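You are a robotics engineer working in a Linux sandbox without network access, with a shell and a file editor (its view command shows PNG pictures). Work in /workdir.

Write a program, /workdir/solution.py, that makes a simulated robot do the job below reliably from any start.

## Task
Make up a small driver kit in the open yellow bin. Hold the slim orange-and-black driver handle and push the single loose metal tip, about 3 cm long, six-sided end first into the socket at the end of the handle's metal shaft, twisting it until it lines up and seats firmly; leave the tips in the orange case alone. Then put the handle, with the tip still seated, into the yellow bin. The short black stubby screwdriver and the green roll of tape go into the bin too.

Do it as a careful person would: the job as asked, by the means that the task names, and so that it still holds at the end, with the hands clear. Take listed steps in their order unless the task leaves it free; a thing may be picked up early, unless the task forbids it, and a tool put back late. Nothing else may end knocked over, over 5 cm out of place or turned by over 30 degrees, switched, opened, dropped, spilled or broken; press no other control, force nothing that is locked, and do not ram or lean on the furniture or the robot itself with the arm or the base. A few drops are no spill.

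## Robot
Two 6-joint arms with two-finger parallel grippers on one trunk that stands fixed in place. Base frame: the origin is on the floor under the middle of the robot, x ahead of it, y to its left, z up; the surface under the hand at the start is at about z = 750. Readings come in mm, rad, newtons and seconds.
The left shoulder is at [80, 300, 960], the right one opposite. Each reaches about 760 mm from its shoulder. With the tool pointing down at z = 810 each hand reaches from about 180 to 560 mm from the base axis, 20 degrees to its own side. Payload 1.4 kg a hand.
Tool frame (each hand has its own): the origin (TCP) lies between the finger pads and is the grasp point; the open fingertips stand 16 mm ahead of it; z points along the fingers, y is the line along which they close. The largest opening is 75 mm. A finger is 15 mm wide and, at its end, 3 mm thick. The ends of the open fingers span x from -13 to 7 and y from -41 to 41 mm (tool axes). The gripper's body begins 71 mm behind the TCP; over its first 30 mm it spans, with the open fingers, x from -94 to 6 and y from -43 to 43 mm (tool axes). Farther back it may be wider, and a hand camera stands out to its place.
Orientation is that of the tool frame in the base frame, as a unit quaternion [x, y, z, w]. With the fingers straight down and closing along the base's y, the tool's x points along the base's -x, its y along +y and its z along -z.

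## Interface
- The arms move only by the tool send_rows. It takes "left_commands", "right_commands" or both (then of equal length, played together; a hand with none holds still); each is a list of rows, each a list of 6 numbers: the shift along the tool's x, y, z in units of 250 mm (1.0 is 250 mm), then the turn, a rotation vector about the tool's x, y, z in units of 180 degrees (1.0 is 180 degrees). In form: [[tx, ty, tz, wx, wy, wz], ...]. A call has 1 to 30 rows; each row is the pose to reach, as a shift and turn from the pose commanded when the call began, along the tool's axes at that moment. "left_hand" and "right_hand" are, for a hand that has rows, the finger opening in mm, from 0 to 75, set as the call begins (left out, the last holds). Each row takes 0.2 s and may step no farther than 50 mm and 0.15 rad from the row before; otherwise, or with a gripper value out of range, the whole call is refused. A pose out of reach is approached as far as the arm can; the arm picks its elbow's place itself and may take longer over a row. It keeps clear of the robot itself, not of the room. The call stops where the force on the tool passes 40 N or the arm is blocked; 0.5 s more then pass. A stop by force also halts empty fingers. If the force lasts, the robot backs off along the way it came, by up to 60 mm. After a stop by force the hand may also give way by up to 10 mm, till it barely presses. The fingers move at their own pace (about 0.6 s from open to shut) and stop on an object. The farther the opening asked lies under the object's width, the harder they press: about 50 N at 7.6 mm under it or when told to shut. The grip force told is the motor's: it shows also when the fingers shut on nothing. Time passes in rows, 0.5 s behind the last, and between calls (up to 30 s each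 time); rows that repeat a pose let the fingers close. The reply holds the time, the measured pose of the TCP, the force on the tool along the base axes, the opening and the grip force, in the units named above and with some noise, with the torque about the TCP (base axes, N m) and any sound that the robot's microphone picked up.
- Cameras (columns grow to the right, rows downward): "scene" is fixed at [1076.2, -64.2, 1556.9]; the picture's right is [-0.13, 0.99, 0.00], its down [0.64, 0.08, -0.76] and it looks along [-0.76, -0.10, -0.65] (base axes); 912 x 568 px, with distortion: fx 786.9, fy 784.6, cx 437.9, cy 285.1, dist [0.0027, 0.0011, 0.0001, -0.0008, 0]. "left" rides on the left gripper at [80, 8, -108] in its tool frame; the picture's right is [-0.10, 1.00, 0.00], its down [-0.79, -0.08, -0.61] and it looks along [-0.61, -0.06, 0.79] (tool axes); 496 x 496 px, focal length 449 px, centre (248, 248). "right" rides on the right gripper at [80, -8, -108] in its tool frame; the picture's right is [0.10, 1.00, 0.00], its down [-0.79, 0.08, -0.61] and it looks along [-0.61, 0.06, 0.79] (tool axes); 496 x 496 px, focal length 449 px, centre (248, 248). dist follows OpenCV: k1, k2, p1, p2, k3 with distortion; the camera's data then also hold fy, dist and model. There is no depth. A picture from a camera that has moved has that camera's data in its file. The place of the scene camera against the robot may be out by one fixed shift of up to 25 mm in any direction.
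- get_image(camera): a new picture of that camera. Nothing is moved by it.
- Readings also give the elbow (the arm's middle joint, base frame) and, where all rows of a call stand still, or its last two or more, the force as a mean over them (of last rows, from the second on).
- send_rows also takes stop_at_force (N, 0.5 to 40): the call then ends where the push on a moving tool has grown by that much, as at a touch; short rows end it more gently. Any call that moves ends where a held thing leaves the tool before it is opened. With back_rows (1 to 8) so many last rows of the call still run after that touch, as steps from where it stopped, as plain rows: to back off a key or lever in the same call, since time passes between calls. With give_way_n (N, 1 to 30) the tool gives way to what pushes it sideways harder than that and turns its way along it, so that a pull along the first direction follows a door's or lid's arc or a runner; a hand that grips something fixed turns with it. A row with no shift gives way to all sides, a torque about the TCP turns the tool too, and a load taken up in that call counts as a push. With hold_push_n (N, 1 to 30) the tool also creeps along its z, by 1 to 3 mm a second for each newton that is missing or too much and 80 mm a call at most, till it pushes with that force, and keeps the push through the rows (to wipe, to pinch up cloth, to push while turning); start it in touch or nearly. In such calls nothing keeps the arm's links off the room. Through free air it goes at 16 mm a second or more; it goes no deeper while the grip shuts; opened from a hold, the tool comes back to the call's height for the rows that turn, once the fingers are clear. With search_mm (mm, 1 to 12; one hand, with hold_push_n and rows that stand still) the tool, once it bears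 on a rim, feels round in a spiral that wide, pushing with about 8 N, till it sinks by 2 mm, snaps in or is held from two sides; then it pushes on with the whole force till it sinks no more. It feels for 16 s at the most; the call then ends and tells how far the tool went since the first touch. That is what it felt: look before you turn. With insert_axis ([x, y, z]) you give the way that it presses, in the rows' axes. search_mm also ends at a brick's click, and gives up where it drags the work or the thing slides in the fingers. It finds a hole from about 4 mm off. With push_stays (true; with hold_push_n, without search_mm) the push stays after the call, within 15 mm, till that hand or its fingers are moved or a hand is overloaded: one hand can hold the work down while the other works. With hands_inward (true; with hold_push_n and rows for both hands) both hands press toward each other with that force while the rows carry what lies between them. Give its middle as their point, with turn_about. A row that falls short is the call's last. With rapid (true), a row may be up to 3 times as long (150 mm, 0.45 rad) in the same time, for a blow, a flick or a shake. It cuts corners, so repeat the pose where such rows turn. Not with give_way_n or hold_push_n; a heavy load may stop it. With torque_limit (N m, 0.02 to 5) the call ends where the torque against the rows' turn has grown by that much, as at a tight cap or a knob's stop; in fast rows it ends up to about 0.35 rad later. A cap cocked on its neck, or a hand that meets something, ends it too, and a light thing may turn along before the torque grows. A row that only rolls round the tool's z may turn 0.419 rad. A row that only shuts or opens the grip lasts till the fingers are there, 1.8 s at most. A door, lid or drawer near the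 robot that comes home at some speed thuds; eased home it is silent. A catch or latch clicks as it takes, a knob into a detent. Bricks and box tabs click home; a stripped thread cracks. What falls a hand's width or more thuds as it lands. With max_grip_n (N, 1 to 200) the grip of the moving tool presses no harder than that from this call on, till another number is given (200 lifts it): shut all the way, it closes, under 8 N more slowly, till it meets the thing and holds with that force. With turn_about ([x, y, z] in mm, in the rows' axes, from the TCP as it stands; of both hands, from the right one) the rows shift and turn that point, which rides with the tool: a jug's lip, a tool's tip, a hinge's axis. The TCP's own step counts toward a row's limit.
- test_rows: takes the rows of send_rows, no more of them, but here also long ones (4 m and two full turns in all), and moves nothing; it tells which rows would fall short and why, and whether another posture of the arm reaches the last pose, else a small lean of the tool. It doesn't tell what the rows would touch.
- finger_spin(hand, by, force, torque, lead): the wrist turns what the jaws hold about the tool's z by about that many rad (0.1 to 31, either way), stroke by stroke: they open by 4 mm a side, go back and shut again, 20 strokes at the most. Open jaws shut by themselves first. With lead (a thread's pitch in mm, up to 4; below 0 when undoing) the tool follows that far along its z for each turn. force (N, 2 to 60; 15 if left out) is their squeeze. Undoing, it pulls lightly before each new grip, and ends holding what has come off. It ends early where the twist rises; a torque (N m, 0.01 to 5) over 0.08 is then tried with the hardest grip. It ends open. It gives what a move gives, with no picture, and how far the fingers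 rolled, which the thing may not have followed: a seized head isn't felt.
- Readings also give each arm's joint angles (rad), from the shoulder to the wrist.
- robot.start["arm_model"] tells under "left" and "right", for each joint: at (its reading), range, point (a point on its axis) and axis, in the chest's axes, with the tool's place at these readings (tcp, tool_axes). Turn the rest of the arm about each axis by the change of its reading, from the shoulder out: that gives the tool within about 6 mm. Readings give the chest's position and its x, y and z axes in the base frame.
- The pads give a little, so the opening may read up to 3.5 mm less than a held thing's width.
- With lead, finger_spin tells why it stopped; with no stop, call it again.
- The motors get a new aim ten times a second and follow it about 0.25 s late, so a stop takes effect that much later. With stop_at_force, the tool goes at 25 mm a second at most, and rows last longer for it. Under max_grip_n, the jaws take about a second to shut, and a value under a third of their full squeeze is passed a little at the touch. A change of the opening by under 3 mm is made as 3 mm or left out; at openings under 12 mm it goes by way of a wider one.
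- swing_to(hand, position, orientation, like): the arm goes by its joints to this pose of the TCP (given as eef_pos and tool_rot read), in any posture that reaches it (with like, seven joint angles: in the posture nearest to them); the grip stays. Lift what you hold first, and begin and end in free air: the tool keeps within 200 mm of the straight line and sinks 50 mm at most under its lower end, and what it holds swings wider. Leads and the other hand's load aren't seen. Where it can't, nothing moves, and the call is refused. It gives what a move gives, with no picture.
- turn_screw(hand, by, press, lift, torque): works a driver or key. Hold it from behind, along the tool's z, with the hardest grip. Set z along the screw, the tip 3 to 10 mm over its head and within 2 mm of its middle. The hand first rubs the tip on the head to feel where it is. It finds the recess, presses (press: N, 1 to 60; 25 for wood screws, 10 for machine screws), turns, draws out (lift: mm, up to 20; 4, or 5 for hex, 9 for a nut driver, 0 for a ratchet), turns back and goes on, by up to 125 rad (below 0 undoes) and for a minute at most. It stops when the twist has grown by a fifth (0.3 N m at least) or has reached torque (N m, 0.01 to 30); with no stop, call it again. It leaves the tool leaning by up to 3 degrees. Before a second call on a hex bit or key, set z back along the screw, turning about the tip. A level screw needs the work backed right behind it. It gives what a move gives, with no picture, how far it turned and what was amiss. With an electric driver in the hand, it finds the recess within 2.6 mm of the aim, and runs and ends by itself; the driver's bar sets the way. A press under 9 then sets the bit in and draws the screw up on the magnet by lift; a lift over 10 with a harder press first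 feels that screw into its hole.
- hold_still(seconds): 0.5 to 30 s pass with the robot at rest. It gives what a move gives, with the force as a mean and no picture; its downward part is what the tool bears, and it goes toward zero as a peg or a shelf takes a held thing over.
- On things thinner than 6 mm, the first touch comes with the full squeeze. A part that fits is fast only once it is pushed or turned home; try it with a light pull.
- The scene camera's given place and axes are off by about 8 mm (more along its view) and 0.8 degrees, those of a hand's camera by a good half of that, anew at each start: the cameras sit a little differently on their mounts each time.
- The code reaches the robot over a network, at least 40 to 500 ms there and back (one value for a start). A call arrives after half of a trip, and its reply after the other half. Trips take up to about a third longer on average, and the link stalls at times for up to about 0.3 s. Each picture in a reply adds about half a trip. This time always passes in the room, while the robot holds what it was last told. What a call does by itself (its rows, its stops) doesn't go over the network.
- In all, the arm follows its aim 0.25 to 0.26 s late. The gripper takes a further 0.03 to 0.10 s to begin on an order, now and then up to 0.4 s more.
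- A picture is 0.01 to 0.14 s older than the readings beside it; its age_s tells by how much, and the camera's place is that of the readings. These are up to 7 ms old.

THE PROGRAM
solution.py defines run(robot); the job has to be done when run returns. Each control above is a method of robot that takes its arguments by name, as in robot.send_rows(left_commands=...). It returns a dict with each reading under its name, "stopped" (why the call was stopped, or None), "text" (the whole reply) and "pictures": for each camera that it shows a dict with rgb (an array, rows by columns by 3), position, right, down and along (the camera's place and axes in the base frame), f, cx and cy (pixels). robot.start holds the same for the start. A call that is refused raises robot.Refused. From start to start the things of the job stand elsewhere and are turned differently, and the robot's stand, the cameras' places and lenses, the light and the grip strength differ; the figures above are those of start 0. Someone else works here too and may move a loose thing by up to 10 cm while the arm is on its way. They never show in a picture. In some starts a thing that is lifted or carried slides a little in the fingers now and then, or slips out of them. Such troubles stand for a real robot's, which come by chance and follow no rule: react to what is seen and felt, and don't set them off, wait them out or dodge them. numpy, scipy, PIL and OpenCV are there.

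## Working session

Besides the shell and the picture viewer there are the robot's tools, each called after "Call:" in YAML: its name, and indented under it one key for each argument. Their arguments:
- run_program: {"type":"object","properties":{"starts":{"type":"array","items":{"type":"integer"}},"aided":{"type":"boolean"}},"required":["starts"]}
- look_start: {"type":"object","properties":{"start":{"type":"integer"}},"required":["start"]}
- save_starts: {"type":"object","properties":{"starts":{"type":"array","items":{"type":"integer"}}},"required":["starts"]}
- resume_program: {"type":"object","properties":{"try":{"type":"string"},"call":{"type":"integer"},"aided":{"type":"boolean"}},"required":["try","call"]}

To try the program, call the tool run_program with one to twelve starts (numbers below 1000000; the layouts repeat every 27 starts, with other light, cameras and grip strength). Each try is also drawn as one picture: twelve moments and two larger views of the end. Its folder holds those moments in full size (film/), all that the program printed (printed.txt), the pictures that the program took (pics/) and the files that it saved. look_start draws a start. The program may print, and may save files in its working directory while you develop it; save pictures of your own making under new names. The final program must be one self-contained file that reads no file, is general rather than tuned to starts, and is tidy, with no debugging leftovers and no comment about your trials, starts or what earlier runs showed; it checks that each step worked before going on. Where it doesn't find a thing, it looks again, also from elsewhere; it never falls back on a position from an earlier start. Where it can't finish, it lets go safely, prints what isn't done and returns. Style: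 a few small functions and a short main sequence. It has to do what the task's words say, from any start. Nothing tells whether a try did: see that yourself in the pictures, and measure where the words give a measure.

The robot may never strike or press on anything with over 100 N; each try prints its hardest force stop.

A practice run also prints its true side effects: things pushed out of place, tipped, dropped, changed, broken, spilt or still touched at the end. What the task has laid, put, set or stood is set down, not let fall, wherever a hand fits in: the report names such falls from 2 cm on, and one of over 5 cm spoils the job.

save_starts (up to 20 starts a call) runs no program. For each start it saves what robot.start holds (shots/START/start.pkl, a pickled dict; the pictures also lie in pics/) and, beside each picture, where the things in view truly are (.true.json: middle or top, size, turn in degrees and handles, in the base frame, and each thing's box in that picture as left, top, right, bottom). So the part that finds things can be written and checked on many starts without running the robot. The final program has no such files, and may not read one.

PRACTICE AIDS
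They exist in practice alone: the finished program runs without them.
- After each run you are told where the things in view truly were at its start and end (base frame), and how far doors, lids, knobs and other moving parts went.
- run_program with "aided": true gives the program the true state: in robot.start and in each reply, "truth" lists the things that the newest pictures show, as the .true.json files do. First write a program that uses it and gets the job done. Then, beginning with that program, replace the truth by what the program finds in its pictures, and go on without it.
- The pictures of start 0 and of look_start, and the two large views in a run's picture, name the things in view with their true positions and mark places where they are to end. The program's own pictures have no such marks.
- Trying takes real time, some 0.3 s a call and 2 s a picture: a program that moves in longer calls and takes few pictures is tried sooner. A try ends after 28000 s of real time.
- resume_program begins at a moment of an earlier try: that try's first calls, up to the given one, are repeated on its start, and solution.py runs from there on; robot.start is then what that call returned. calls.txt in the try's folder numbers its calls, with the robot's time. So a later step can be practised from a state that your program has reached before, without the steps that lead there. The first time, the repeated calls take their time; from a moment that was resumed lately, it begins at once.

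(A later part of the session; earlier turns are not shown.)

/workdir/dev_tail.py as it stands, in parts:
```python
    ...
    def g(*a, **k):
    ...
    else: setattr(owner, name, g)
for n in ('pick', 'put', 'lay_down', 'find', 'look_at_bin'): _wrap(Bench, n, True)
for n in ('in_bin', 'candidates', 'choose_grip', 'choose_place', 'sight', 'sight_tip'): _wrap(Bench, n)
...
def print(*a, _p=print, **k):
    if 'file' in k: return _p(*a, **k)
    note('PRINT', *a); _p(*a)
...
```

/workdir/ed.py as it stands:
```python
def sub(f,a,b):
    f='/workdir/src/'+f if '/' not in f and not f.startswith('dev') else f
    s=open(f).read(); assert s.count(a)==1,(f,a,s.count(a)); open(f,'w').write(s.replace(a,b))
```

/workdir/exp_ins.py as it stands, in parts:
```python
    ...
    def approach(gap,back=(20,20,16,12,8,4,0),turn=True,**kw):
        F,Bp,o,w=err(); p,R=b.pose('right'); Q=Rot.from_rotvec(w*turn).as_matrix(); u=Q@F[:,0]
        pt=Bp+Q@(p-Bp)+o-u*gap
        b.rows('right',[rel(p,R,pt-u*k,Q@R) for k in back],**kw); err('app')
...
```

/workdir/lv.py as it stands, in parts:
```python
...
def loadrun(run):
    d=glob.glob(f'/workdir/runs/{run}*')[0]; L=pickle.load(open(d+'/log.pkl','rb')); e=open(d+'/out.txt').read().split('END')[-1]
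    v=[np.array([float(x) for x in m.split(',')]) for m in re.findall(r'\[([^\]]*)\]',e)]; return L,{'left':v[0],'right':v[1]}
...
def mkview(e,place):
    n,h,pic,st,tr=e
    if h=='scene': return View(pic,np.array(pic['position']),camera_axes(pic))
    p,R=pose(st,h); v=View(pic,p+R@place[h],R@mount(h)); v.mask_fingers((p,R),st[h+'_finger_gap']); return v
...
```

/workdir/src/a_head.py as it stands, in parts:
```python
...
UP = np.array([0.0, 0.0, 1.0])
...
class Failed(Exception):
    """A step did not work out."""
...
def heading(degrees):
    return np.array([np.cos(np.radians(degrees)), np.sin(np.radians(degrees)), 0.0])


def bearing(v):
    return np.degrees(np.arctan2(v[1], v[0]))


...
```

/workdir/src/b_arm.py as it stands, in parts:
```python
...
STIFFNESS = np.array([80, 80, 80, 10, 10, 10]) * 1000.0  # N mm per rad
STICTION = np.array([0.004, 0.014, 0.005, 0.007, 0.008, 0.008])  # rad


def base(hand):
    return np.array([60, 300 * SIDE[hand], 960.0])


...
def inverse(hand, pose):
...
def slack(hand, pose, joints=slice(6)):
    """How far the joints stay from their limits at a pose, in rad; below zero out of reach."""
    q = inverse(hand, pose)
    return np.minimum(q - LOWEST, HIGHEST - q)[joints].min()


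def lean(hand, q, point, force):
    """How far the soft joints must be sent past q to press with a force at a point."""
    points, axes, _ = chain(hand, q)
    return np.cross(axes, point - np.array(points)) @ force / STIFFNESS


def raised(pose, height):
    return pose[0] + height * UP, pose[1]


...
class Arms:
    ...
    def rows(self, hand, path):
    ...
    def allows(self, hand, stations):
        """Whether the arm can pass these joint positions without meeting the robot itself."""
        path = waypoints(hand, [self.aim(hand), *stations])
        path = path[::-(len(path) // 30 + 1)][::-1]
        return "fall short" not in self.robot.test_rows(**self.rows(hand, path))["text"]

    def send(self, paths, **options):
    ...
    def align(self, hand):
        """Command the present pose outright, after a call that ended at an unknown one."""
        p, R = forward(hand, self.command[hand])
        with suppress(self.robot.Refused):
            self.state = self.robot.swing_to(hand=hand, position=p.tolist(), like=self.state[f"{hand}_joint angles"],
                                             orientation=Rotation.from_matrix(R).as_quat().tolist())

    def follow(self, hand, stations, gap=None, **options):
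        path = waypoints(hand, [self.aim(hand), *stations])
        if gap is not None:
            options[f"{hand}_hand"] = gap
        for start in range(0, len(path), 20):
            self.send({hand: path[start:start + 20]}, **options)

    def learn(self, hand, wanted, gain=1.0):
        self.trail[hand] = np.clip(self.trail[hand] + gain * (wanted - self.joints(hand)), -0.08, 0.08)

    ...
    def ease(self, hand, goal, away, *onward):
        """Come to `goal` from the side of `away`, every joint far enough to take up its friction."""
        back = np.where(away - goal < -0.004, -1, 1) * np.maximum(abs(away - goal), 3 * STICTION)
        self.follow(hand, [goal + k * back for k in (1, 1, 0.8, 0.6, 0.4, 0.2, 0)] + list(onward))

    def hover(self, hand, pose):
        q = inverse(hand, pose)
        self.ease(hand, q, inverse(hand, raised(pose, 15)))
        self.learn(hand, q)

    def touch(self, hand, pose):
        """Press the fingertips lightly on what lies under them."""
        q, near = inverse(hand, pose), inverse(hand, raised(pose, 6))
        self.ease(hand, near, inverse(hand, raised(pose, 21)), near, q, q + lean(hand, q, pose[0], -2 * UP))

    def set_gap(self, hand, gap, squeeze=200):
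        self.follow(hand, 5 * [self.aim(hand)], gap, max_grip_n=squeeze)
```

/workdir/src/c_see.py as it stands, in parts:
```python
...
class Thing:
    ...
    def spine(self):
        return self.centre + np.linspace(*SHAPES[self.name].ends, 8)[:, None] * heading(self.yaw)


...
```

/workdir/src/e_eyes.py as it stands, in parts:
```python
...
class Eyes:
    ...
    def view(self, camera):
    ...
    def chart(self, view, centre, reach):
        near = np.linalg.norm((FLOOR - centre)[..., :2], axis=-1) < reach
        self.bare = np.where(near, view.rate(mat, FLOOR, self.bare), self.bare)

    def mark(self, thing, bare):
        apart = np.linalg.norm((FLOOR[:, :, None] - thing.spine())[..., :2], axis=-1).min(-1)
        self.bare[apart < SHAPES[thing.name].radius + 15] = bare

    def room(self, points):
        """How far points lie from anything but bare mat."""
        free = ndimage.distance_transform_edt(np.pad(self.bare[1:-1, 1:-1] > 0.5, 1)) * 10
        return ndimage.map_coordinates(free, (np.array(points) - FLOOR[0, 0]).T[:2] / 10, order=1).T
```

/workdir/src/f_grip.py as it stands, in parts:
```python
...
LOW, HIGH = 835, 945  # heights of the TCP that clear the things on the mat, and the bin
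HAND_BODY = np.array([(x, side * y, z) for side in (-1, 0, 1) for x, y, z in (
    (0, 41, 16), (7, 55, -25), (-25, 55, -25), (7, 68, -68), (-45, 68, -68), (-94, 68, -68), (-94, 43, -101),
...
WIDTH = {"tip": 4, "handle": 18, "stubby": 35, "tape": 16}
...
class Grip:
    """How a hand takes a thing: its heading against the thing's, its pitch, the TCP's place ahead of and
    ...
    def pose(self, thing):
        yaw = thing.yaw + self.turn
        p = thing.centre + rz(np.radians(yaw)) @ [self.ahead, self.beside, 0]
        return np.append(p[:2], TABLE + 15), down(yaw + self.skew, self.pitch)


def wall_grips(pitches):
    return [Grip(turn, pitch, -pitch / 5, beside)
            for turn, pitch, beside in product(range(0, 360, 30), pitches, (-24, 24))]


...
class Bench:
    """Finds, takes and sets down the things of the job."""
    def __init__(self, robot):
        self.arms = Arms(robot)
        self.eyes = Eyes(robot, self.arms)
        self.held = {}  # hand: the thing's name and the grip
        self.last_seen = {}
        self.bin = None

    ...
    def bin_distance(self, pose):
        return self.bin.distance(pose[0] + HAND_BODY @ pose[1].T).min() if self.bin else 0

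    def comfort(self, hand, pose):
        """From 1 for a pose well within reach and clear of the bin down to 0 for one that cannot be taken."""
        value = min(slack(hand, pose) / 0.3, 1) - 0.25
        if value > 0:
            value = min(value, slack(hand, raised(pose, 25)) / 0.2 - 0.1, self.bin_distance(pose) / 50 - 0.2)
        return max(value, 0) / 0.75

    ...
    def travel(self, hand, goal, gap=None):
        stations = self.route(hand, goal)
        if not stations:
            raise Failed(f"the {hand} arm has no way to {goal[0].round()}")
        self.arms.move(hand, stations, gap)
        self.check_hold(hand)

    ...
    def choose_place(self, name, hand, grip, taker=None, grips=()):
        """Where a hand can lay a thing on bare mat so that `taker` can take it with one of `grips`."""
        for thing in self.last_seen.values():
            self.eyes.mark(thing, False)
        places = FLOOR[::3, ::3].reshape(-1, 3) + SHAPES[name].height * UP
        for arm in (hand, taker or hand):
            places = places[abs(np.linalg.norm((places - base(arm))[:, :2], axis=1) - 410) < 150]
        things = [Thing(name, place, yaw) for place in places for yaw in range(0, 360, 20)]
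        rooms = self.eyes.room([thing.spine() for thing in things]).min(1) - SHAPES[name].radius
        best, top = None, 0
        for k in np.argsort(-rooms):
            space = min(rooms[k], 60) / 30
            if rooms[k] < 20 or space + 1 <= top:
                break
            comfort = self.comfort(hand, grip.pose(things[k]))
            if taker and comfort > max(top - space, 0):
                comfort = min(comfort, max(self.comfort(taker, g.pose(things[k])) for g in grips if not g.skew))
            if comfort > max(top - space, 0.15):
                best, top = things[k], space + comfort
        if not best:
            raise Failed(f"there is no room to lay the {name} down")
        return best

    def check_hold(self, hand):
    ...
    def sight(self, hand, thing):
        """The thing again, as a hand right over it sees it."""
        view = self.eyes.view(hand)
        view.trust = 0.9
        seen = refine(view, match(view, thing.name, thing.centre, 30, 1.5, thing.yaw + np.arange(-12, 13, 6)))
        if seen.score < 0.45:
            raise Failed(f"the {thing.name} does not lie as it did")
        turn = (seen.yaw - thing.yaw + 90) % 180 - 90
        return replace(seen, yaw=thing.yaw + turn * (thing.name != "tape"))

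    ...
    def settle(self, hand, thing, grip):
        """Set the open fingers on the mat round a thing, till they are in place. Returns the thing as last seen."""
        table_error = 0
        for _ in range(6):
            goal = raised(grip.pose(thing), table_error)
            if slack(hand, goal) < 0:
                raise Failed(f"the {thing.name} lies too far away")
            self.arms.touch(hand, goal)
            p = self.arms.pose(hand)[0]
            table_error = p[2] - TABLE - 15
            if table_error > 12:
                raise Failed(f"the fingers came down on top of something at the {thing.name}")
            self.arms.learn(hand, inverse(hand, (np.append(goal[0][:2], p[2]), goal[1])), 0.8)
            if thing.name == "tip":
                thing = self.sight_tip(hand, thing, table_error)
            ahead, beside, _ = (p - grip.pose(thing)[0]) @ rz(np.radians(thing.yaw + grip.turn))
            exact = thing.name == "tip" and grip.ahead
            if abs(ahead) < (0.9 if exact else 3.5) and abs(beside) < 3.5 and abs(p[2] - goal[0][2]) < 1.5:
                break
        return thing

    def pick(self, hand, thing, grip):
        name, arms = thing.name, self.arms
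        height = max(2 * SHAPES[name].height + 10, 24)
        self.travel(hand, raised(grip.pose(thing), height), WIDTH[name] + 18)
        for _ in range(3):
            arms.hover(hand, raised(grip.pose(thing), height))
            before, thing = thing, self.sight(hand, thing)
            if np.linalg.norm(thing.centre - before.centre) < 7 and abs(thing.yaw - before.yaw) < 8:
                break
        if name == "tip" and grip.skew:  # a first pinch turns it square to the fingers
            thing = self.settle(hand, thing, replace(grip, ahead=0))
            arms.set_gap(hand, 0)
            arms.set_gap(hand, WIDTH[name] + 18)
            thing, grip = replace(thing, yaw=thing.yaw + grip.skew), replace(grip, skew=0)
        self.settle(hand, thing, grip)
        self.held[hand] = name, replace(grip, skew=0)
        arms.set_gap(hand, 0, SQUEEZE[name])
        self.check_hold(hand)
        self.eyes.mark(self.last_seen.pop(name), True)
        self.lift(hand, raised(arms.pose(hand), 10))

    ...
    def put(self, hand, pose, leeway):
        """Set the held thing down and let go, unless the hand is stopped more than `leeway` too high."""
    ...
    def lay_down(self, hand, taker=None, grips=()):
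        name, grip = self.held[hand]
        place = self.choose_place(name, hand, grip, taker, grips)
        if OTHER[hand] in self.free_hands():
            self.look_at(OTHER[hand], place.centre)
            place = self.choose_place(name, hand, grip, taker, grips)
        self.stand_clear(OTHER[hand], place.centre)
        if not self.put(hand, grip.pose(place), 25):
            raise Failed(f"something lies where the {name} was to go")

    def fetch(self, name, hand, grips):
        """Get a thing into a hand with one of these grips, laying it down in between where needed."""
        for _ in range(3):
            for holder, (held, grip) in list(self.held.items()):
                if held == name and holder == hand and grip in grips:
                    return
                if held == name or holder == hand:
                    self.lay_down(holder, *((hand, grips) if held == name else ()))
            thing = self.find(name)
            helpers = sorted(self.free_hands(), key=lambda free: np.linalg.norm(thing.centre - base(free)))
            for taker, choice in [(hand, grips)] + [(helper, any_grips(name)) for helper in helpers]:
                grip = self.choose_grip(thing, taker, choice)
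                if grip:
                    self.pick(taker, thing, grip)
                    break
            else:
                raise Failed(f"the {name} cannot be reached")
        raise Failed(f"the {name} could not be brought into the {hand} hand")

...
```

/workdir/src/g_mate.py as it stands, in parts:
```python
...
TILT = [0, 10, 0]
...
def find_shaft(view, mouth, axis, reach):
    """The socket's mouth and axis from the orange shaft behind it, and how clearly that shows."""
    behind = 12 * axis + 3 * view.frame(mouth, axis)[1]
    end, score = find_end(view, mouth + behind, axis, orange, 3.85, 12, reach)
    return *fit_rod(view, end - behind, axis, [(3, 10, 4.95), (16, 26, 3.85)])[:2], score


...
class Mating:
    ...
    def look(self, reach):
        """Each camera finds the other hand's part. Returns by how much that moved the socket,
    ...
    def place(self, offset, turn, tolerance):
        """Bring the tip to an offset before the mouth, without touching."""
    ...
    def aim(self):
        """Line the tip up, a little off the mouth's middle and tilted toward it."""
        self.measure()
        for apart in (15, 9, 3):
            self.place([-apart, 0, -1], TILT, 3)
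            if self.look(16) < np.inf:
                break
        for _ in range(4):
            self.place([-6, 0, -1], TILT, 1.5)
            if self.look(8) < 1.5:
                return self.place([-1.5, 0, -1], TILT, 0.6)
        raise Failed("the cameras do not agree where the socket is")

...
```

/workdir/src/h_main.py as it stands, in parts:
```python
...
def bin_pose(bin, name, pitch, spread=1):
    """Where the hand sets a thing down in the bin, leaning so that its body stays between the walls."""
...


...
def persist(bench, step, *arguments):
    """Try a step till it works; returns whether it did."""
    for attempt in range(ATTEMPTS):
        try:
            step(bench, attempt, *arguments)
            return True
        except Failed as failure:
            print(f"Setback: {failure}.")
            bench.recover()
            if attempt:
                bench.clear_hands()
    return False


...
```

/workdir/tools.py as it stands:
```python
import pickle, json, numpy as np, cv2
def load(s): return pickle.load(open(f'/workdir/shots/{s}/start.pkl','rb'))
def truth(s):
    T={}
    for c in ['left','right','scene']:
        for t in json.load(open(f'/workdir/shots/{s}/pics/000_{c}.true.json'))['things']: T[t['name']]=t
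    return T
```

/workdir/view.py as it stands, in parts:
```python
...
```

View /tmp/b.png

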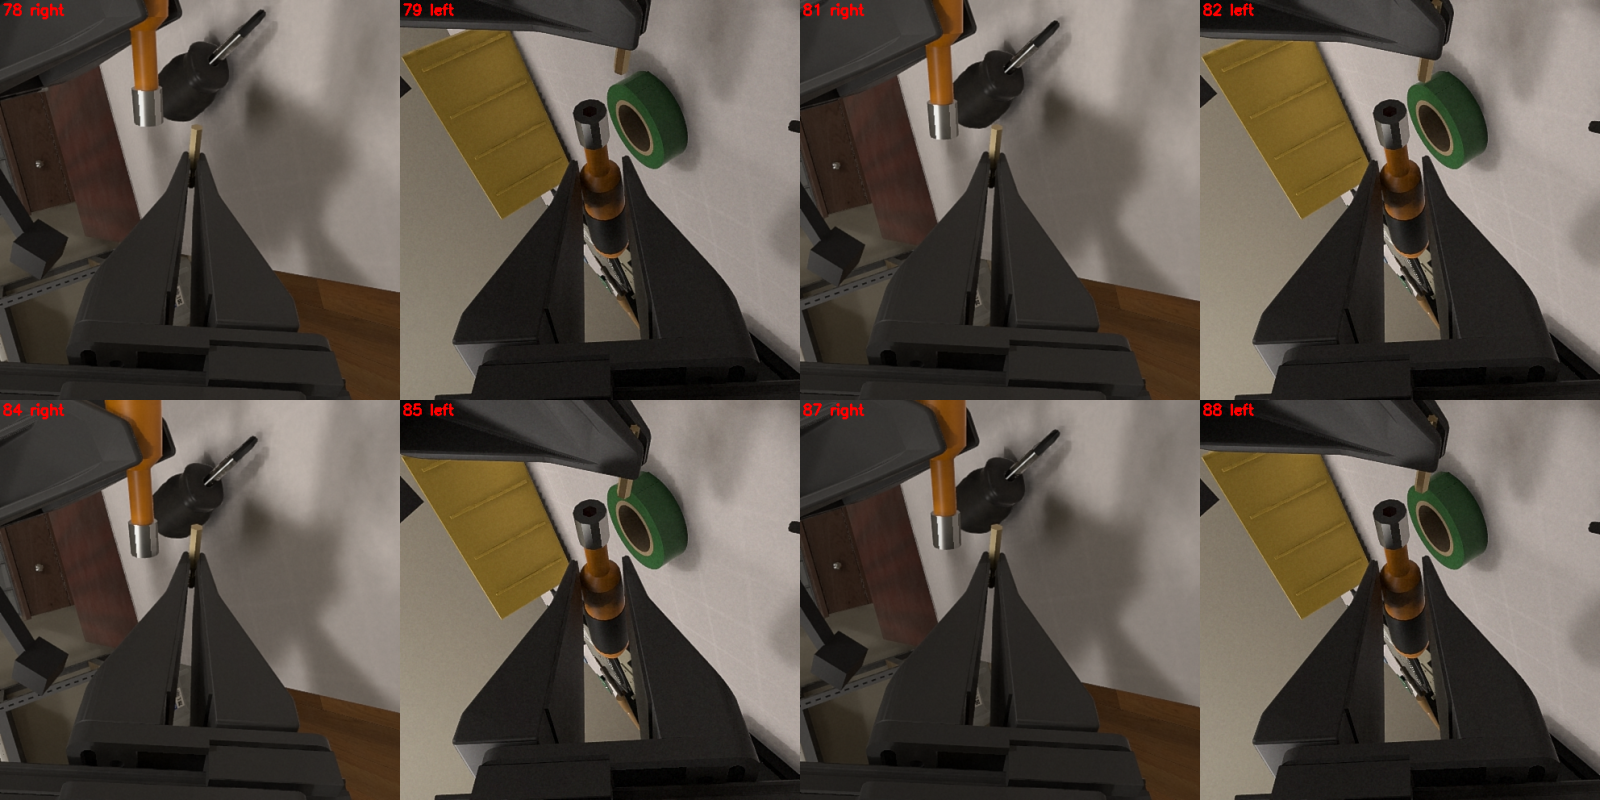

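View /tmp/a.png

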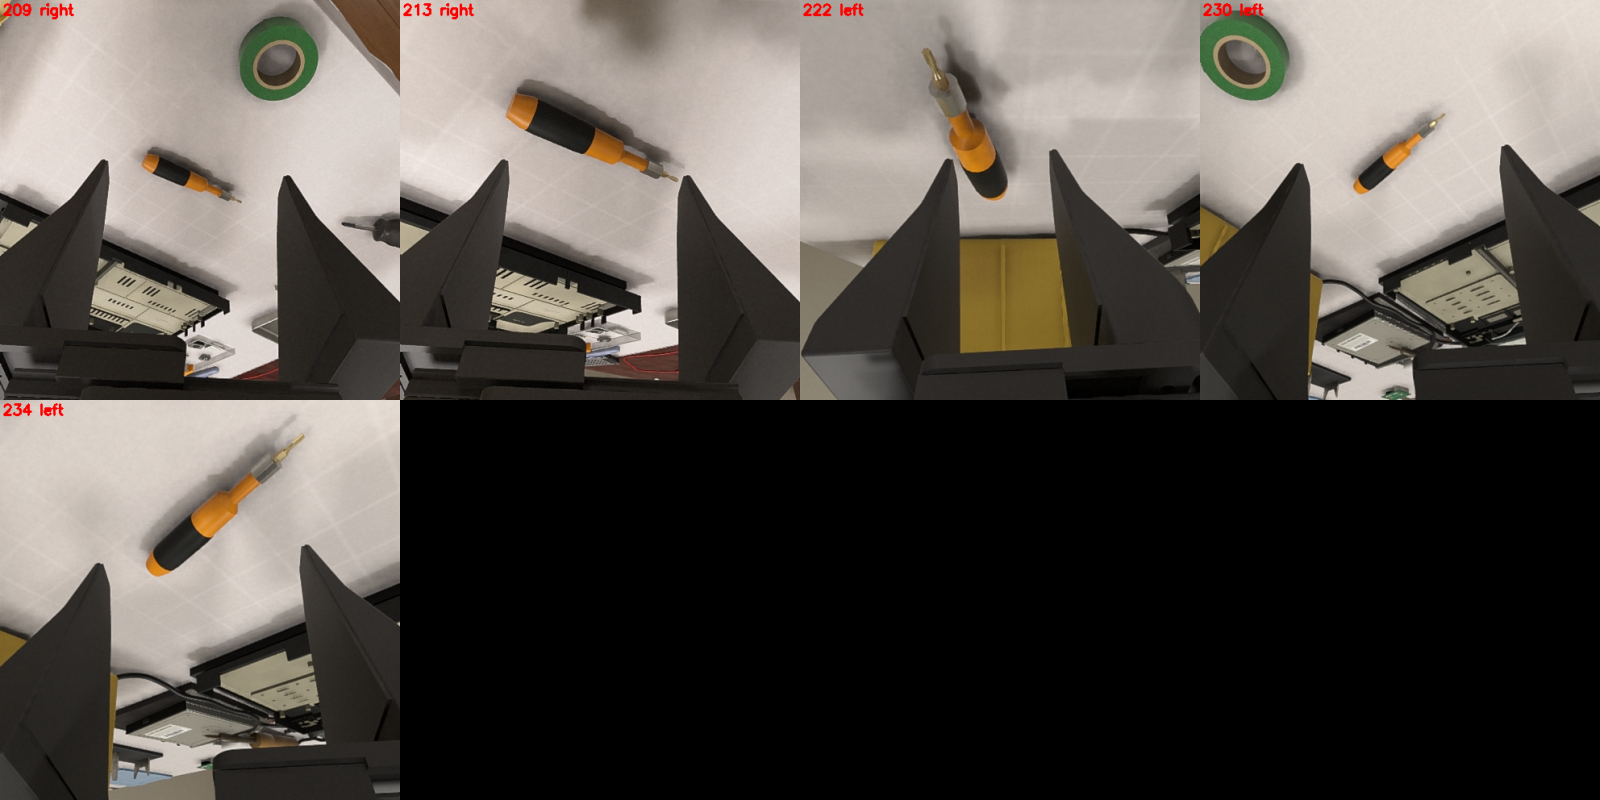

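```bash
cd /workdir; cat > /tmp/e.py <<'E'
from ed import sub
sub('b_arm.py','''    def hover(self, hand, pose):
        q = inverse(hand, pose)
        self.ease(hand, q, inverse(hand, raised(pose, 15)))
        self.learn(hand, q)

    def touch(self, hand, pose):
        """Press the fingertips lightly on what lies under them."""
        q, near = inverse(hand, pose), inverse(hand, raised(pose, 6))
        self.ease(hand, near, inverse(hand, raised(pose, 21)), near, q, q + lean(hand, q, pose[0], -2 * UP))
''','''    def hover(self, hand, pose):
        q = inverse(hand, pose)
        self.ease(hand, q, q + FROM_ABOVE)
        self.learn(hand, q)

    def touch(self, hand, pose):
        """Press the fingertips lightly on what lies under them; a little harder while they stay short of the pose."""
        q, near = inverse(hand, pose), inverse(hand, raised(pose, 6))
        self.ease(hand, near, near + FROM_ABOVE, near, q, q + lean(hand, q, pose[0], -2 * UP))
        before = np.inf
        for force in (3.2, 4.4, 5.6):
            short = self.pose(hand)[0][2] - pose[0][2]
            if short < 1.5 or before - short < 1:
                break
            before = short
            self.follow(hand, [q + lean(hand, q, pose[0], -force * UP)])
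''')
sub('b_arm.py','''0.008, 0.008])  # rad
''','''0.008, 0.008])  # rad
FROM_ABOVE = np.array([0, -0.03, -0.02, 0.045, 0, 0])
''')
sub('b_arm.py','''        return "fall short" not in self.robot.test_rows(**self.rows(hand, path))["text"]
''','''        with suppress(self.robot.Refused):
            return "fall short" not in self.robot.test_rows(**self.rows(hand, path))["text"]
''')
sub('f_grip.py','''            comfort = self.comfort(hand, grip.pose(things[k]))
            if taker and comfort > max(top - space, 0):
                comfort = min(comfort, max(self.comfort(taker, g.pose(things[k])) for g in grips if not g.skew))
            if comfort > max(top - space, 0.15):
                best, top = things[k], space + comfort
        if not best:
            raise Failed(f"there is no room to lay the {name} down")
        return best
''','''            comfort = self.comfort(hand, grip.pose(things[k]))
            if taker and comfort > max(top - space, 0):
                comfort = min(comfort, max(self.comfort(taker, g.pose(things[k]), DISCORD) for g in grips if not g.skew))
            if comfort > max(top - space, 0.15):
                best, top = things[k], space + comfort
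        if not best and taker:
            raise Failed(f"there is no room to hand the {name} over")
        return best or self.taken[name]
''')
sub('f_grip.py','''    def comfort(self, hand, pose):
        """From 1 for a pose well within reach and clear of the bin down to 0 for one that cannot be taken."""
        value = min(slack(hand, pose) / 0.3, 1) - 0.25
        if value > 0:
            value = min(value, slack(hand, raised(pose, 25)) / 0.2 - 0.1, self.bin_distance(pose) / 50 - 0.2)
''','''    def comfort(self, hand, pose, margin=0):
        """From 1 for a pose well within reach and clear of the bin down to 0 for one that cannot be taken."""
        value = min(slack(hand, pose) / 0.3, 1) - 0.25
        if value > 0:
            beyond = pose[0] + 25 * UP + margin * heading(bearing(pose[0] - base(hand))), pose[1]
            value = min(value, slack(hand, beyond) / 0.2 - 0.1, self.bin_distance(pose) / 50 - 0.2)
''')
sub('f_grip.py','''HAND_BODY =''','''DISCORD = 28  # by how much the two arms may differ on one place
HAND_BODY =''')
sub('f_grip.py','''        self.last_seen = {}
''','''        self.last_seen, self.taken = {}, {}
''')
sub('f_grip.py','thing.centre, 30, 1.5, thing.yaw + np.arange(-12, 13, 6))','thing.centre, 45, 1.5, thing.yaw + np.arange(-15, 16, 6))')
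sub('f_grip.py','''    def pick(self, hand, thing, grip):
        name, arms = thing.name, self.arms
        height = max(2 * SHAPES[name].height + 10, 24)
        self.travel(hand, raised(grip.pose(thing), height), WIDTH[name] + 18)
        for _ in range(3):
            arms.hover(hand, raised(grip.pose(thing), height))
            before, thing = thing, self.sight(hand, thing)
            if np.linalg.norm(thing.centre - before.centre) < 7 and abs(thing.yaw - before.yaw) < 8:
                break
        if name''','''    def approach(self, hand, thing, grip):
        """Bring the open fingers over a thing. Returns it as seen from there."""
        height = max(2 * SHAPES[thing.name].height + 10, 24)
        self.travel(hand, raised(grip.pose(thing), height), WIDTH[thing.name] + 18)
        for _ in range(3):
            self.arms.hover(hand, raised(grip.pose(thing), height))
            before, thing = thing, self.sight(hand, thing)
            steady = np.linalg.norm(thing.centre - before.centre) < 7 and abs(thing.yaw - before.yaw) < 8
            if steady or slack(hand, grip.pose(thing)) < 0:
                break
        return thing

    def pick(self, hand, thing, grip):
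        name, arms = thing.name, self.arms
        if name''')
sub('f_grip.py','''        self.settle(hand, thing, grip)
        self.held[hand] = name, replace(grip, skew=0)
''','''        self.taken[name] = self.settle(hand, thing, grip)
        self.held[hand] = name, replace(grip, skew=0)
''')
sub('f_grip.py','''            if slack(hand, goal) < 0:
                raise Failed(f"the {thing.name} lies too far away")
''','')
sub('f_grip.py','''                if grip:
                    self.pick(taker, thing, grip)
                    break
''','''                if grip:
                    thing = self.approach(taker, thing, grip)
                    if slack(taker, grip.pose(thing)) > 0.04:
                        self.pick(taker, thing, grip)
                        break
''')
sub('f_grip.py','''        if not self.put(hand, grip.pose(place), 25):
''','''        if not self.put(hand, grip.pose(place), 25):
            self.eyes.mark(place, False)
''')
sub('g_mate.py','''        for apart in (15, 9, 3):
            self.place([-apart, 0, -1], TILT, 3)
            if self.look(16) < np.inf:
                break
''','''        for apart in (24, 15, 7, 0):
            self.place([-apart, 0, -1], TILT, 4)
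            if self.look(DISCORD) < np.inf:
                break
        else:
            raise Failed("the socket does not show from the right hand")
''')
sub('h_main.py','except Failed as failure','except (Failed, ValueError) as failure')
E
PYTHONPATH=. python /tmp/e.py; sed -i "s/for n in ('pick', 'put'/for n in ('approach', 'pick', 'put'/" dev_tail.py; sh build.sh dev; cat geo.py; cat t_scene.py | head -30
```

```text
1430 solution.py
from lv import *
def draw(e,place,m,t,r=60,k=4):
    v=mkview(e,place); c=v.pixel(m[0][None])[0]; c=np.round(c)+[0,10*(1 if e[1]=='right' else -1)]
    im=np.ascontiguousarray(e[2]['rgb'][...,::-1]); im=(255*(im/255.)**.6).astype(np.uint8); im=crop(im,c[0],c[1],r,k)
    P=lambda X:((v.pixel(np.array(X))-c+r-.5+.5)*k-.5).round().astype(np.int32)
    def hexa(F,x,R): return [F[0]+F[1]@[x,R*np.cos(a),R*np.sin(a)] for a in np.arange(6)*np.pi/3]
    def circ(F,x,R): return [F[0]+F[1]@[x,R*np.cos(a),R*np.sin(a)] for a in np.arange(24)*np.pi/12]
    cv2.polylines(im,[P(hexa(m,0,2.45)),P(circ(m,0,5)),P(circ(m,11,5))],True,(0,255,0),1); cv2.polylines(im,[P(hexa(t,0,2.3)),P(hexa(t,-8,2.3))],True,(255,0,255),1)
    cv2.putText(im,f'{e[0]} {e[1]}',(3,18),0,.6,(0,0,255),2); return im
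if __name__=='__main__':
    L,place=loadrun(sys.argv[1]); ims=[]; G=[i for i,e in enumerate(L) if e[1]=='geo']
    for i in eval('G['+sys.argv[2]+']'):
        for e in L[i-2:i]: ims.append(draw(e,place,*L[i][2][e[1]]))
    montage(ims,min(4,len(ims)),size=400)
import pickle,sys,time; sys.path.insert(0,'/workdir')
from tools import *
for f in ('a_head','c_see'): exec(open(f'/workdir/src/{f}.py').read())
np.set_printoptions(precision=0,suppress=True,linewidth=200)
N={'tip':'T10 star bit','handle':'bit handle','stubby':'stubby screwdriver','tape':'insulating tape'}
for s in eval(sys.argv[1]):
    p=load(s)['pictures']['scene']; T=truth(s); v=View(p,p['position'],np.c_[p['right'],p['down'],p['along']]); o=[]; t0=time.time()
    for n in N:
        ts=detect(v,n,np.array([330,100.]),450); t=(ts+[Thing(n,np.zeros(3),0)])[0]
        if N[n] not in T: o.append(f'{n} hidden {t.score:.2f}'.ljust(26)); continue
        c=np.array(T[N[n]]['centre']); 
        if n=='stubby': c=c-25*heading(T[N[n]]['yaw'])
        ty={'tip':T[N[n]]['yaw']+180,'handle':T[N[n]]['yaw']-90,'stubby':T[N[n]]['yaw'],'tape':0}[n]
        e=np.linalg.norm(t.centre[:2]-c[:2]); o.append(f'{n[:2]} {t.score:.2f} {ts[1].score if len(ts)>1 else 0:.2f} e{e:4.0f} a{(t.yaw-ty+180)%360-180:5.0f}'+('*' if e>50 else ' '))
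    print(s,*o,round(time.time()-t0,1),flush=True)
```

```bash
cd /workdir; cat > /tmp/t.py <<'E'
from lv import *
for run in sys.argv[1:]:
    L,place=loadrun(run); G=[i for i,e in enumerate(L) if e[1]=='geo']; o=[]
    for i in G:
        e=L[i-2]; v=mkview(e,place); m=L[i][2]['right'][0]
        s,a,sc=find_shaft(v,m[0],m[1][:,0],28); o.append(f'{sc:.2f}{((s-m[0])@m[1])[:2]}')
    print(run,*o)
E
PYTHONPATH=. python /tmp/t.py 038_start55 038_start56 038_start58 038_start59
cat > t_place.py <<'E'
from lv import *
from tools import load,truth
import time
class Fake:
    def __init__(s,st): s.start=st
    def get_image(s,camera): return s.start
for s in eval(sys.argv[1]):
    b=Bench(Fake(load(s))); T=truth(s); b.eyes.chart(b.eyes.view('scene'),FLOOR[0,0],np.inf); t0=time.time()
    b.bin=Bin(np.append(T['parts bin']['centre'][:2],753),T['parts bin']['yaw']-90); o=[]
    h=Thing('handle',np.array(T['bit handle']['centre']),T['bit handle']['yaw']-90); b.eyes.mark(h,True)
    for name in ('handle','stubby','tape'):
        pitches = (-20, -30, -40) if name == "tape" else (0, -10, -20, -30)
        pitch = next((p for p in pitches if slack("right", raised(bin_pose(b.bin, name, p), 20)) > 0.1), None)
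        grips = wall_grips([pitch]) if name == "tape" else [Grip(0, pitch, -24 * (name == "handle") - pitch / 5)]
        g={'handle':HANDLE_GRIPS[0],'stubby':Grip(180,0,0),'tape':Grip(0,0,0,24)}[name]
        try:
            t=b.choose_place(name,'left',g,'right',grips); o.append(f'{name[:2]} p{pitch} {t.centre[:2].astype(int)} {t.yaw} r{b.eyes.room(t.spine()).min():.0f}')
        except Failed: o.append(f'{name} NONE')
    print(s,*o,round(time.time()-t0,1),flush=True)
E
python t_place.py 'range(27)'
```

```text
0 ha p0 [ 360 -160] 100 r58 st p-10 [360 -40] 260 r58 ta p-20 [390 110] 240 r85 0.4
1 ha p0 [480 -40] 100 r64 st p0 [390  80] 340 r41 ta p-20 [510 -10] 40 r100 0.7
2 ha p0 [420  20] 120 r56 st p0 [420 -10] 280 r78 ta p-20 [420 -10] 40 r94 0.5
3 ha p0 [390  20] 120 r58 st p0 [390  20] 300 r59 ta p-20 [390  50] 160 r78 0.4
4 ha p0 [ 390 -130] 140 r92 st p0 [330 -40] 280 r97 ta p-20 [ 360 -100] 60 r103 0.4
5 ha p0 [450 -10] 120 r106 st p0 [420  20] 320 r95 ta p-20 [480  20] 80 r160 0.3
6 ha p0 [480 -40] 100 r93 st p0 [390  50] 320 r51 ta p-20 [480  20] 80 r100 0.3
7 ha p-20 [480 -40] 160 r36 st p-20 [480  20] 240 r59 ta p-30 [480 -10] 40 r90 0.3
8 ha p-10 [ 420 -100] 100 r49 st p-10 [420  20] 280 r56 ta p-30 [450  80] 240 r67 0.3
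9 ha p0 [420 -10] 100 r65 st p0 [420 -10] 280 r77 ta p-20 [450 -10] 40 r102 0.3
10 ha p0 [420  20] 120 r61 st p0 [390  20] 280 r87 ta p-20 [390 -10] 100 r90 0.3
11 ha p0 [ 420 -100] 100 r70 st p0 [390 -40] 260 r61 ta p-20 [330 140] 240 r100 0.3
12 ha p0 [390  80] 120 r67 st p0 [390  80] 340 r91 ta p-20 [420  80] 180 r112 0.4
13 ha p0 [330 -70] 120 r56 st p0 [330 -70] 300 r59 ta p-20 [ 330 -100] 60 r78 0.3
14 ha p0 [420 -10] 120 r104 st p0 [390  20] 320 r107 ta p-20 [420  20] 40 r139 0.2
15 ha p0 [450 -40] 120 r100 st p0 [420  20] 320 r87 ta p-20 [450 -40] 40 r114 0.3
16 ha p0 [390  50] 120 r31 st p0 [420  20] 320 r68 ta p-20 [480 -10] 40 r117 0.3
17 ha p-10 [450 -70] 120 r66 st p-10 [420  20] 280 r67 ta p-30 [450 -40] 60 r98 0.3
18 ha p0 [390  50] 120 r69 st p0 [360  20] 260 r68 ta p-20 [420  80] 80 r130 0.5
19 ha p0 [390 -70] 100 r46 st p0 [390 -40] 260 r53 ta p-20 [420  50] 120 r64 0.5
20 ha p0 [390  50] 120 r51 st p0 [390  20] 300 r79 ta p-20 [480 -10] 40 r110 0.5
21 ha p0 [390 -40] 220 r58 st p0 [360 -10] 300 r66 ta p-20 [480 -10] 40 r94 0.6Traceback (most recent call last):
  File "/tmp/t.py", line 1, in <module>
    from lv import *
  File "/workdir/lv.py", line 2, in <module>
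    from view import *
  File "/workdir/view.py", line 1, in <module>
    import sys,cv2,glob,numpy as np
ModuleNotFoundError: No module named 'cv2'
Traceback (most recent call last):
  File "/workdir/t_place.py", line 14, in <module>
    grips = wall_grips([pitch]) if name == "tape" else [Grip(0, pitch, -24 * (name == "handle") - pitch / 5)]
                                                                                                  ~~~~~~^~~
TypeError: unsupported operand type(s) for /: 'NoneType' and 'int'
```

```bash
cd /workdir; export PYTHONPATH=$PYTHONPATH:.; python /tmp/t.py 038_start55 038_start56 038_start58 038_start59; python t_place.py 'range(23,27)'; python - <<'E'
from tools import *
for s in (22,7,8,17):
    T=truth(s); print(s,{k:(np.round(v['centre'][:2]).tolist(),v['yaw']) for k,v in T.items() if k in('parts bin','bit handle','T10 star bit','stubby screwdriver','insulating tape')})
E
```

```text
038_start55 0.94[ 0.  -0.3] 0.91[-0.  -0.3] 0.92[-0.2 -0.3] 0.92[ 0.  -0.3] 0.92[-0.2 -0.3] 0.91[-0.  -0.3] 0.92[-0.2 -0.3]
038_start56 0.94[-12.  -16.3] 0.94[-12.2 -16.4] 0.94[-12.6 -15.8] 0.93[-12.6 -16.4] 0.95[-12.2 -16.6] 0.95[-12.2 -16.2] 0.95[-12.4 -16.1] 0.94[-0. -0.] 0.93[-0. -0.]
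038_start58 0.88[-0.   0.2] 0.86[0.  0.2] 0.88[0.2 0.2] 0.88[-0.   0.2]
038_start59 0.91[-0.2  0. ] 0.90[-0.2  0. ]
23 ha p0 [480 -40] 100 r38 st p0 [ 360 -130] 200 r39 ta p-20 [450  50] 100 r73 0.6
24 ha p0 [450 -10] 120 r96 st p0 [420  20] 320 r85 ta p-20 [480 -10] 40 r160 0.5
25 ha p0 [450 -70] 140 r82 st p0 [420 -40] 240 r85 ta p-20 [450 -40] 40 r127 0.4
26 ha p0 [420  20] 120 r80 st p0 [420  20] 320 r73 ta p-20 [480  20] 80 r134 0.5
22 {'bit handle': ([226.0, 297.0], -45.0), 'parts bin': ([555.0, 21.0], 136.0), 'insulating tape': ([366.0, 272.0], 56.0), 'stubby screwdriver': ([73.0, 477.0], -57.0), 'T10 star bit': ([350.0, 117.0], -45.0)}
7 {'bit handle': ([520.0, 0.0], -90.0), 'parts bin': ([557.0, -428.0], 91.0), 'insulating tape': ([470.0, -136.0], -7.0), 'stubby screwdriver': ([548.0, 77.0], 129.0), 'T10 star bit': ([480.0, -215.0], -90.0)}
8 {'bit handle': ([520.0, 100.0], -90.0), 'parts bin': ([557.0, -328.0], 91.0), 'insulating tape': ([548.0, 9.0], -2.0), 'stubby screwdriver': ([457.0, 259.0], 118.0), 'T10 star bit': ([480.0, -115.0], -90.0)}
17 {'bit handle': ([520.0, 100.0], -90.0), 'parts bin': ([557.0, -328.0], 91.0), 'insulating tape': ([583.0, -10.0], -38.0), 'stubby screwdriver': ([470.0, 211.0], -92.0), 'T10 star bit': ([480.0, -115.0], -90.0)}
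```

Call:
look_start:
  start: 22

```text
t: 0.0
left_eef_pos: [398.7, 300.6, 886.2]
left_tool_rot: [0.001, 1.0, -0.004, 0.004]
left_contact_force: [-0.5, 0.4, -0.5]
left_moment: [-0.01, -0.01, -0.03]
left_finger_gap: 74.9
left_finger_force: 0.1
left_joint angles: [-0.005, 0.464, 0.0, 1.623, 1.045, 1.564, -0.007]
left_elbow: [197.8, 300.8, 1195.8]
right_eef_pos: [398.8, -300.9, 884.9]
right_tool_rot: [-0.003, 1.0, -0.003, 0.003]
right_contact_force: [-0.6, 0.1, 0.2]
right_moment: [0.0, 0.02, 0.01]
right_finger_gap: 74.9
right_finger_force: 0.1
right_joint angles: [0.002, 0.468, 0.0, 1.625, 1.042, 1.576, -0.005]
right_elbow: [199.1, -300.0, 1196.0]
chest position: [-0.1, 0.0, 959.9]
chest axes: [[1.0, 0.0, 0.0], [0.0, 1.0, 0.0], [0.0, 0.0, 1.0]]
pictures: runs/040_start22/pics/000_scene.png, runs/040_start22/pics/000_right.png, runs/040_start22/pics/000_left.png
```

View /workdir/runs/040_start22/pics/000_scene.png

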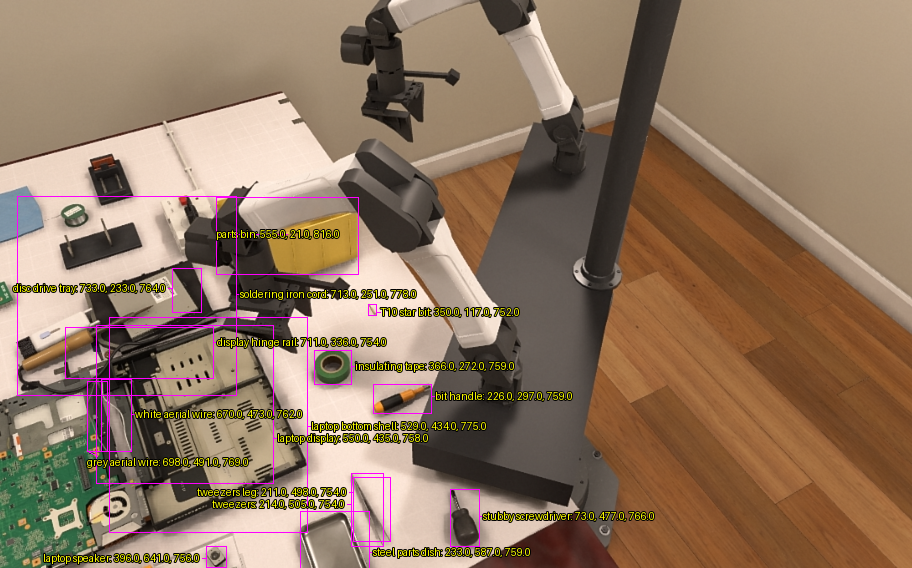

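```bash
cd /workdir; python - <<'E'
from lv import *
from tools import load,truth
for s in range(27):
    T=truth(s); print(s,np.round(T['parts bin']['centre'][:2]),T['parts bin']['yaw'],end=' | ')
print()
b=Bin(np.array([555,21,753.]),46)
for name in ('handle','stubby','tape'):
    for p in (0,-10,-20,-30,-40,-50): 
        pose=bin_pose(b,name,p); print(name,p,pose[0],inverse('right',raised(pose,20)).round(2).tolist(),round(slack('right',raised(pose,20)),2),round(slack('left',raised(pose,20)),2))
E
```

```text
0 [ 507. -428.] 91.0 | 1 [ 507. -278.] 91.0 | 2 [ 507. -228.] 91.0 | 3 [ 457. -328.] 91.0 | 4 [ 407. -428.] 91.0 | 5 [ 507. -278.] 91.0 | 6 [ 457. -328.] 91.0 | 7 [ 557. -428.] 91.0 | 8 [ 557. -328.] 91.0 | 9 [ 507. -228.] 91.0 | 10 [ 507. -228.] 91.0 | 11 [ 457. -428.] 91.0 | 12 [ 457. -328.] 91.0 | 13 [ 457. -373.] 90.0 | 14 [ 457. -328.] 91.0 | 15 [ 457. -328.] 91.0 | 16 [ 507. -228.] 91.0 | 17 [ 557. -328.] 91.0 | 18 [ 457. -328.] 91.0 | 19 [ 507. -278.] 91.0 | 20 [ 507. -228.] 91.0 | 21 [ 507. -228.] 91.0 | 22 [555.  21.] 136.0 | 23 [ 457. -328.] 91.0 | 24 [ 507. -278.] 91.0 | 25 [ 457. -328.] 91.0 | 26 [ 507. -278.] 91.0 | 
handle 0 [576.8   6.2 768. ] [0.62, 1.47, 0.24, 1.38, 0.28, -0.19] -0.35 -0.35
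handle -10 [584.5  14.1 768. ] [0.62, 1.46, 0.24, 1.21, 0.24, -0.23] -0.35 -0.35
handle -20 [592.1  22.  768. ] [0.61, 1.46, 0.24, 1.04, 0.19, -0.28] -0.35 0.02
handle -30 [599.8  29.9 768. ] [0.61, 1.48, 0.24, 0.85, 0.14, -0.31] -0.35 0.14
handle -40 [607.4  37.8 768. ] [0.6, 1.21, 0.84, 0.35, 0.08, -0.34] 0.25 0.21
handle -50 [615.   45.7 768. ] [0.58, 1.14, 1.09, 0.01, 0.01, -0.36] 0.5 0.25
stubby 0 [545.2  36.7 768. ] [0.57, 1.47, 0.24, 1.48, -0.19, -0.24] -0.35 -0.35
stubby -10 [552.8  44.7 768. ] [0.56, 1.45, 0.24, 1.32, -0.23, -0.21] -0.35 -0.35
stubby -20 [560.5  52.6 768. ] [0.56, 1.45, 0.24, 1.15, -0.26, -0.17] -0.35 -0.35
stubby -30 [568.1  60.5 768. ] [0.55, 1.46, 0.24, 0.96, -0.29, -0.13] -0.35 -0.35
stubby -40 [575.7  68.4 768. ] [0.54, 1.29, 0.66, 0.53, -0.31, -0.08] 0.07 -0.35
stubby -50 [583.4  76.3 768. ] [0.54, 1.16, 1.01, 0.13, -0.32, -0.02] 0.42 -0.35
tape 0 [600.5  68.1 768. ] [0.61, 1.47, 0.24, 1.43, -0.0, -0.19] -0.35 -0.35
tape -10 [600.5  68.1 768. ] [0.6, 1.46, 0.24, 1.27, -0.03, -0.2] -0.35 -0.35
tape -20 [600.5  68.1 768. ] [0.59, 1.46, 0.24, 1.1, -0.07, -0.2] -0.35 -0.35
tape -30 [600.5  68.1 768. ] [0.58, 1.47, 0.24, 0.92, -0.11, -0.19] -0.35 -0.35
tape -40 [600.5  68.1 768. ] [0.57, 1.49, 0.24, 0.73, -0.15, -0.18] -0.35 -0.35
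tape -50 [600.5  68.1 768. ] [0.56, 1.18, 0.98, 0.13, -0.18, -0.16] 0.39 -0.35
```

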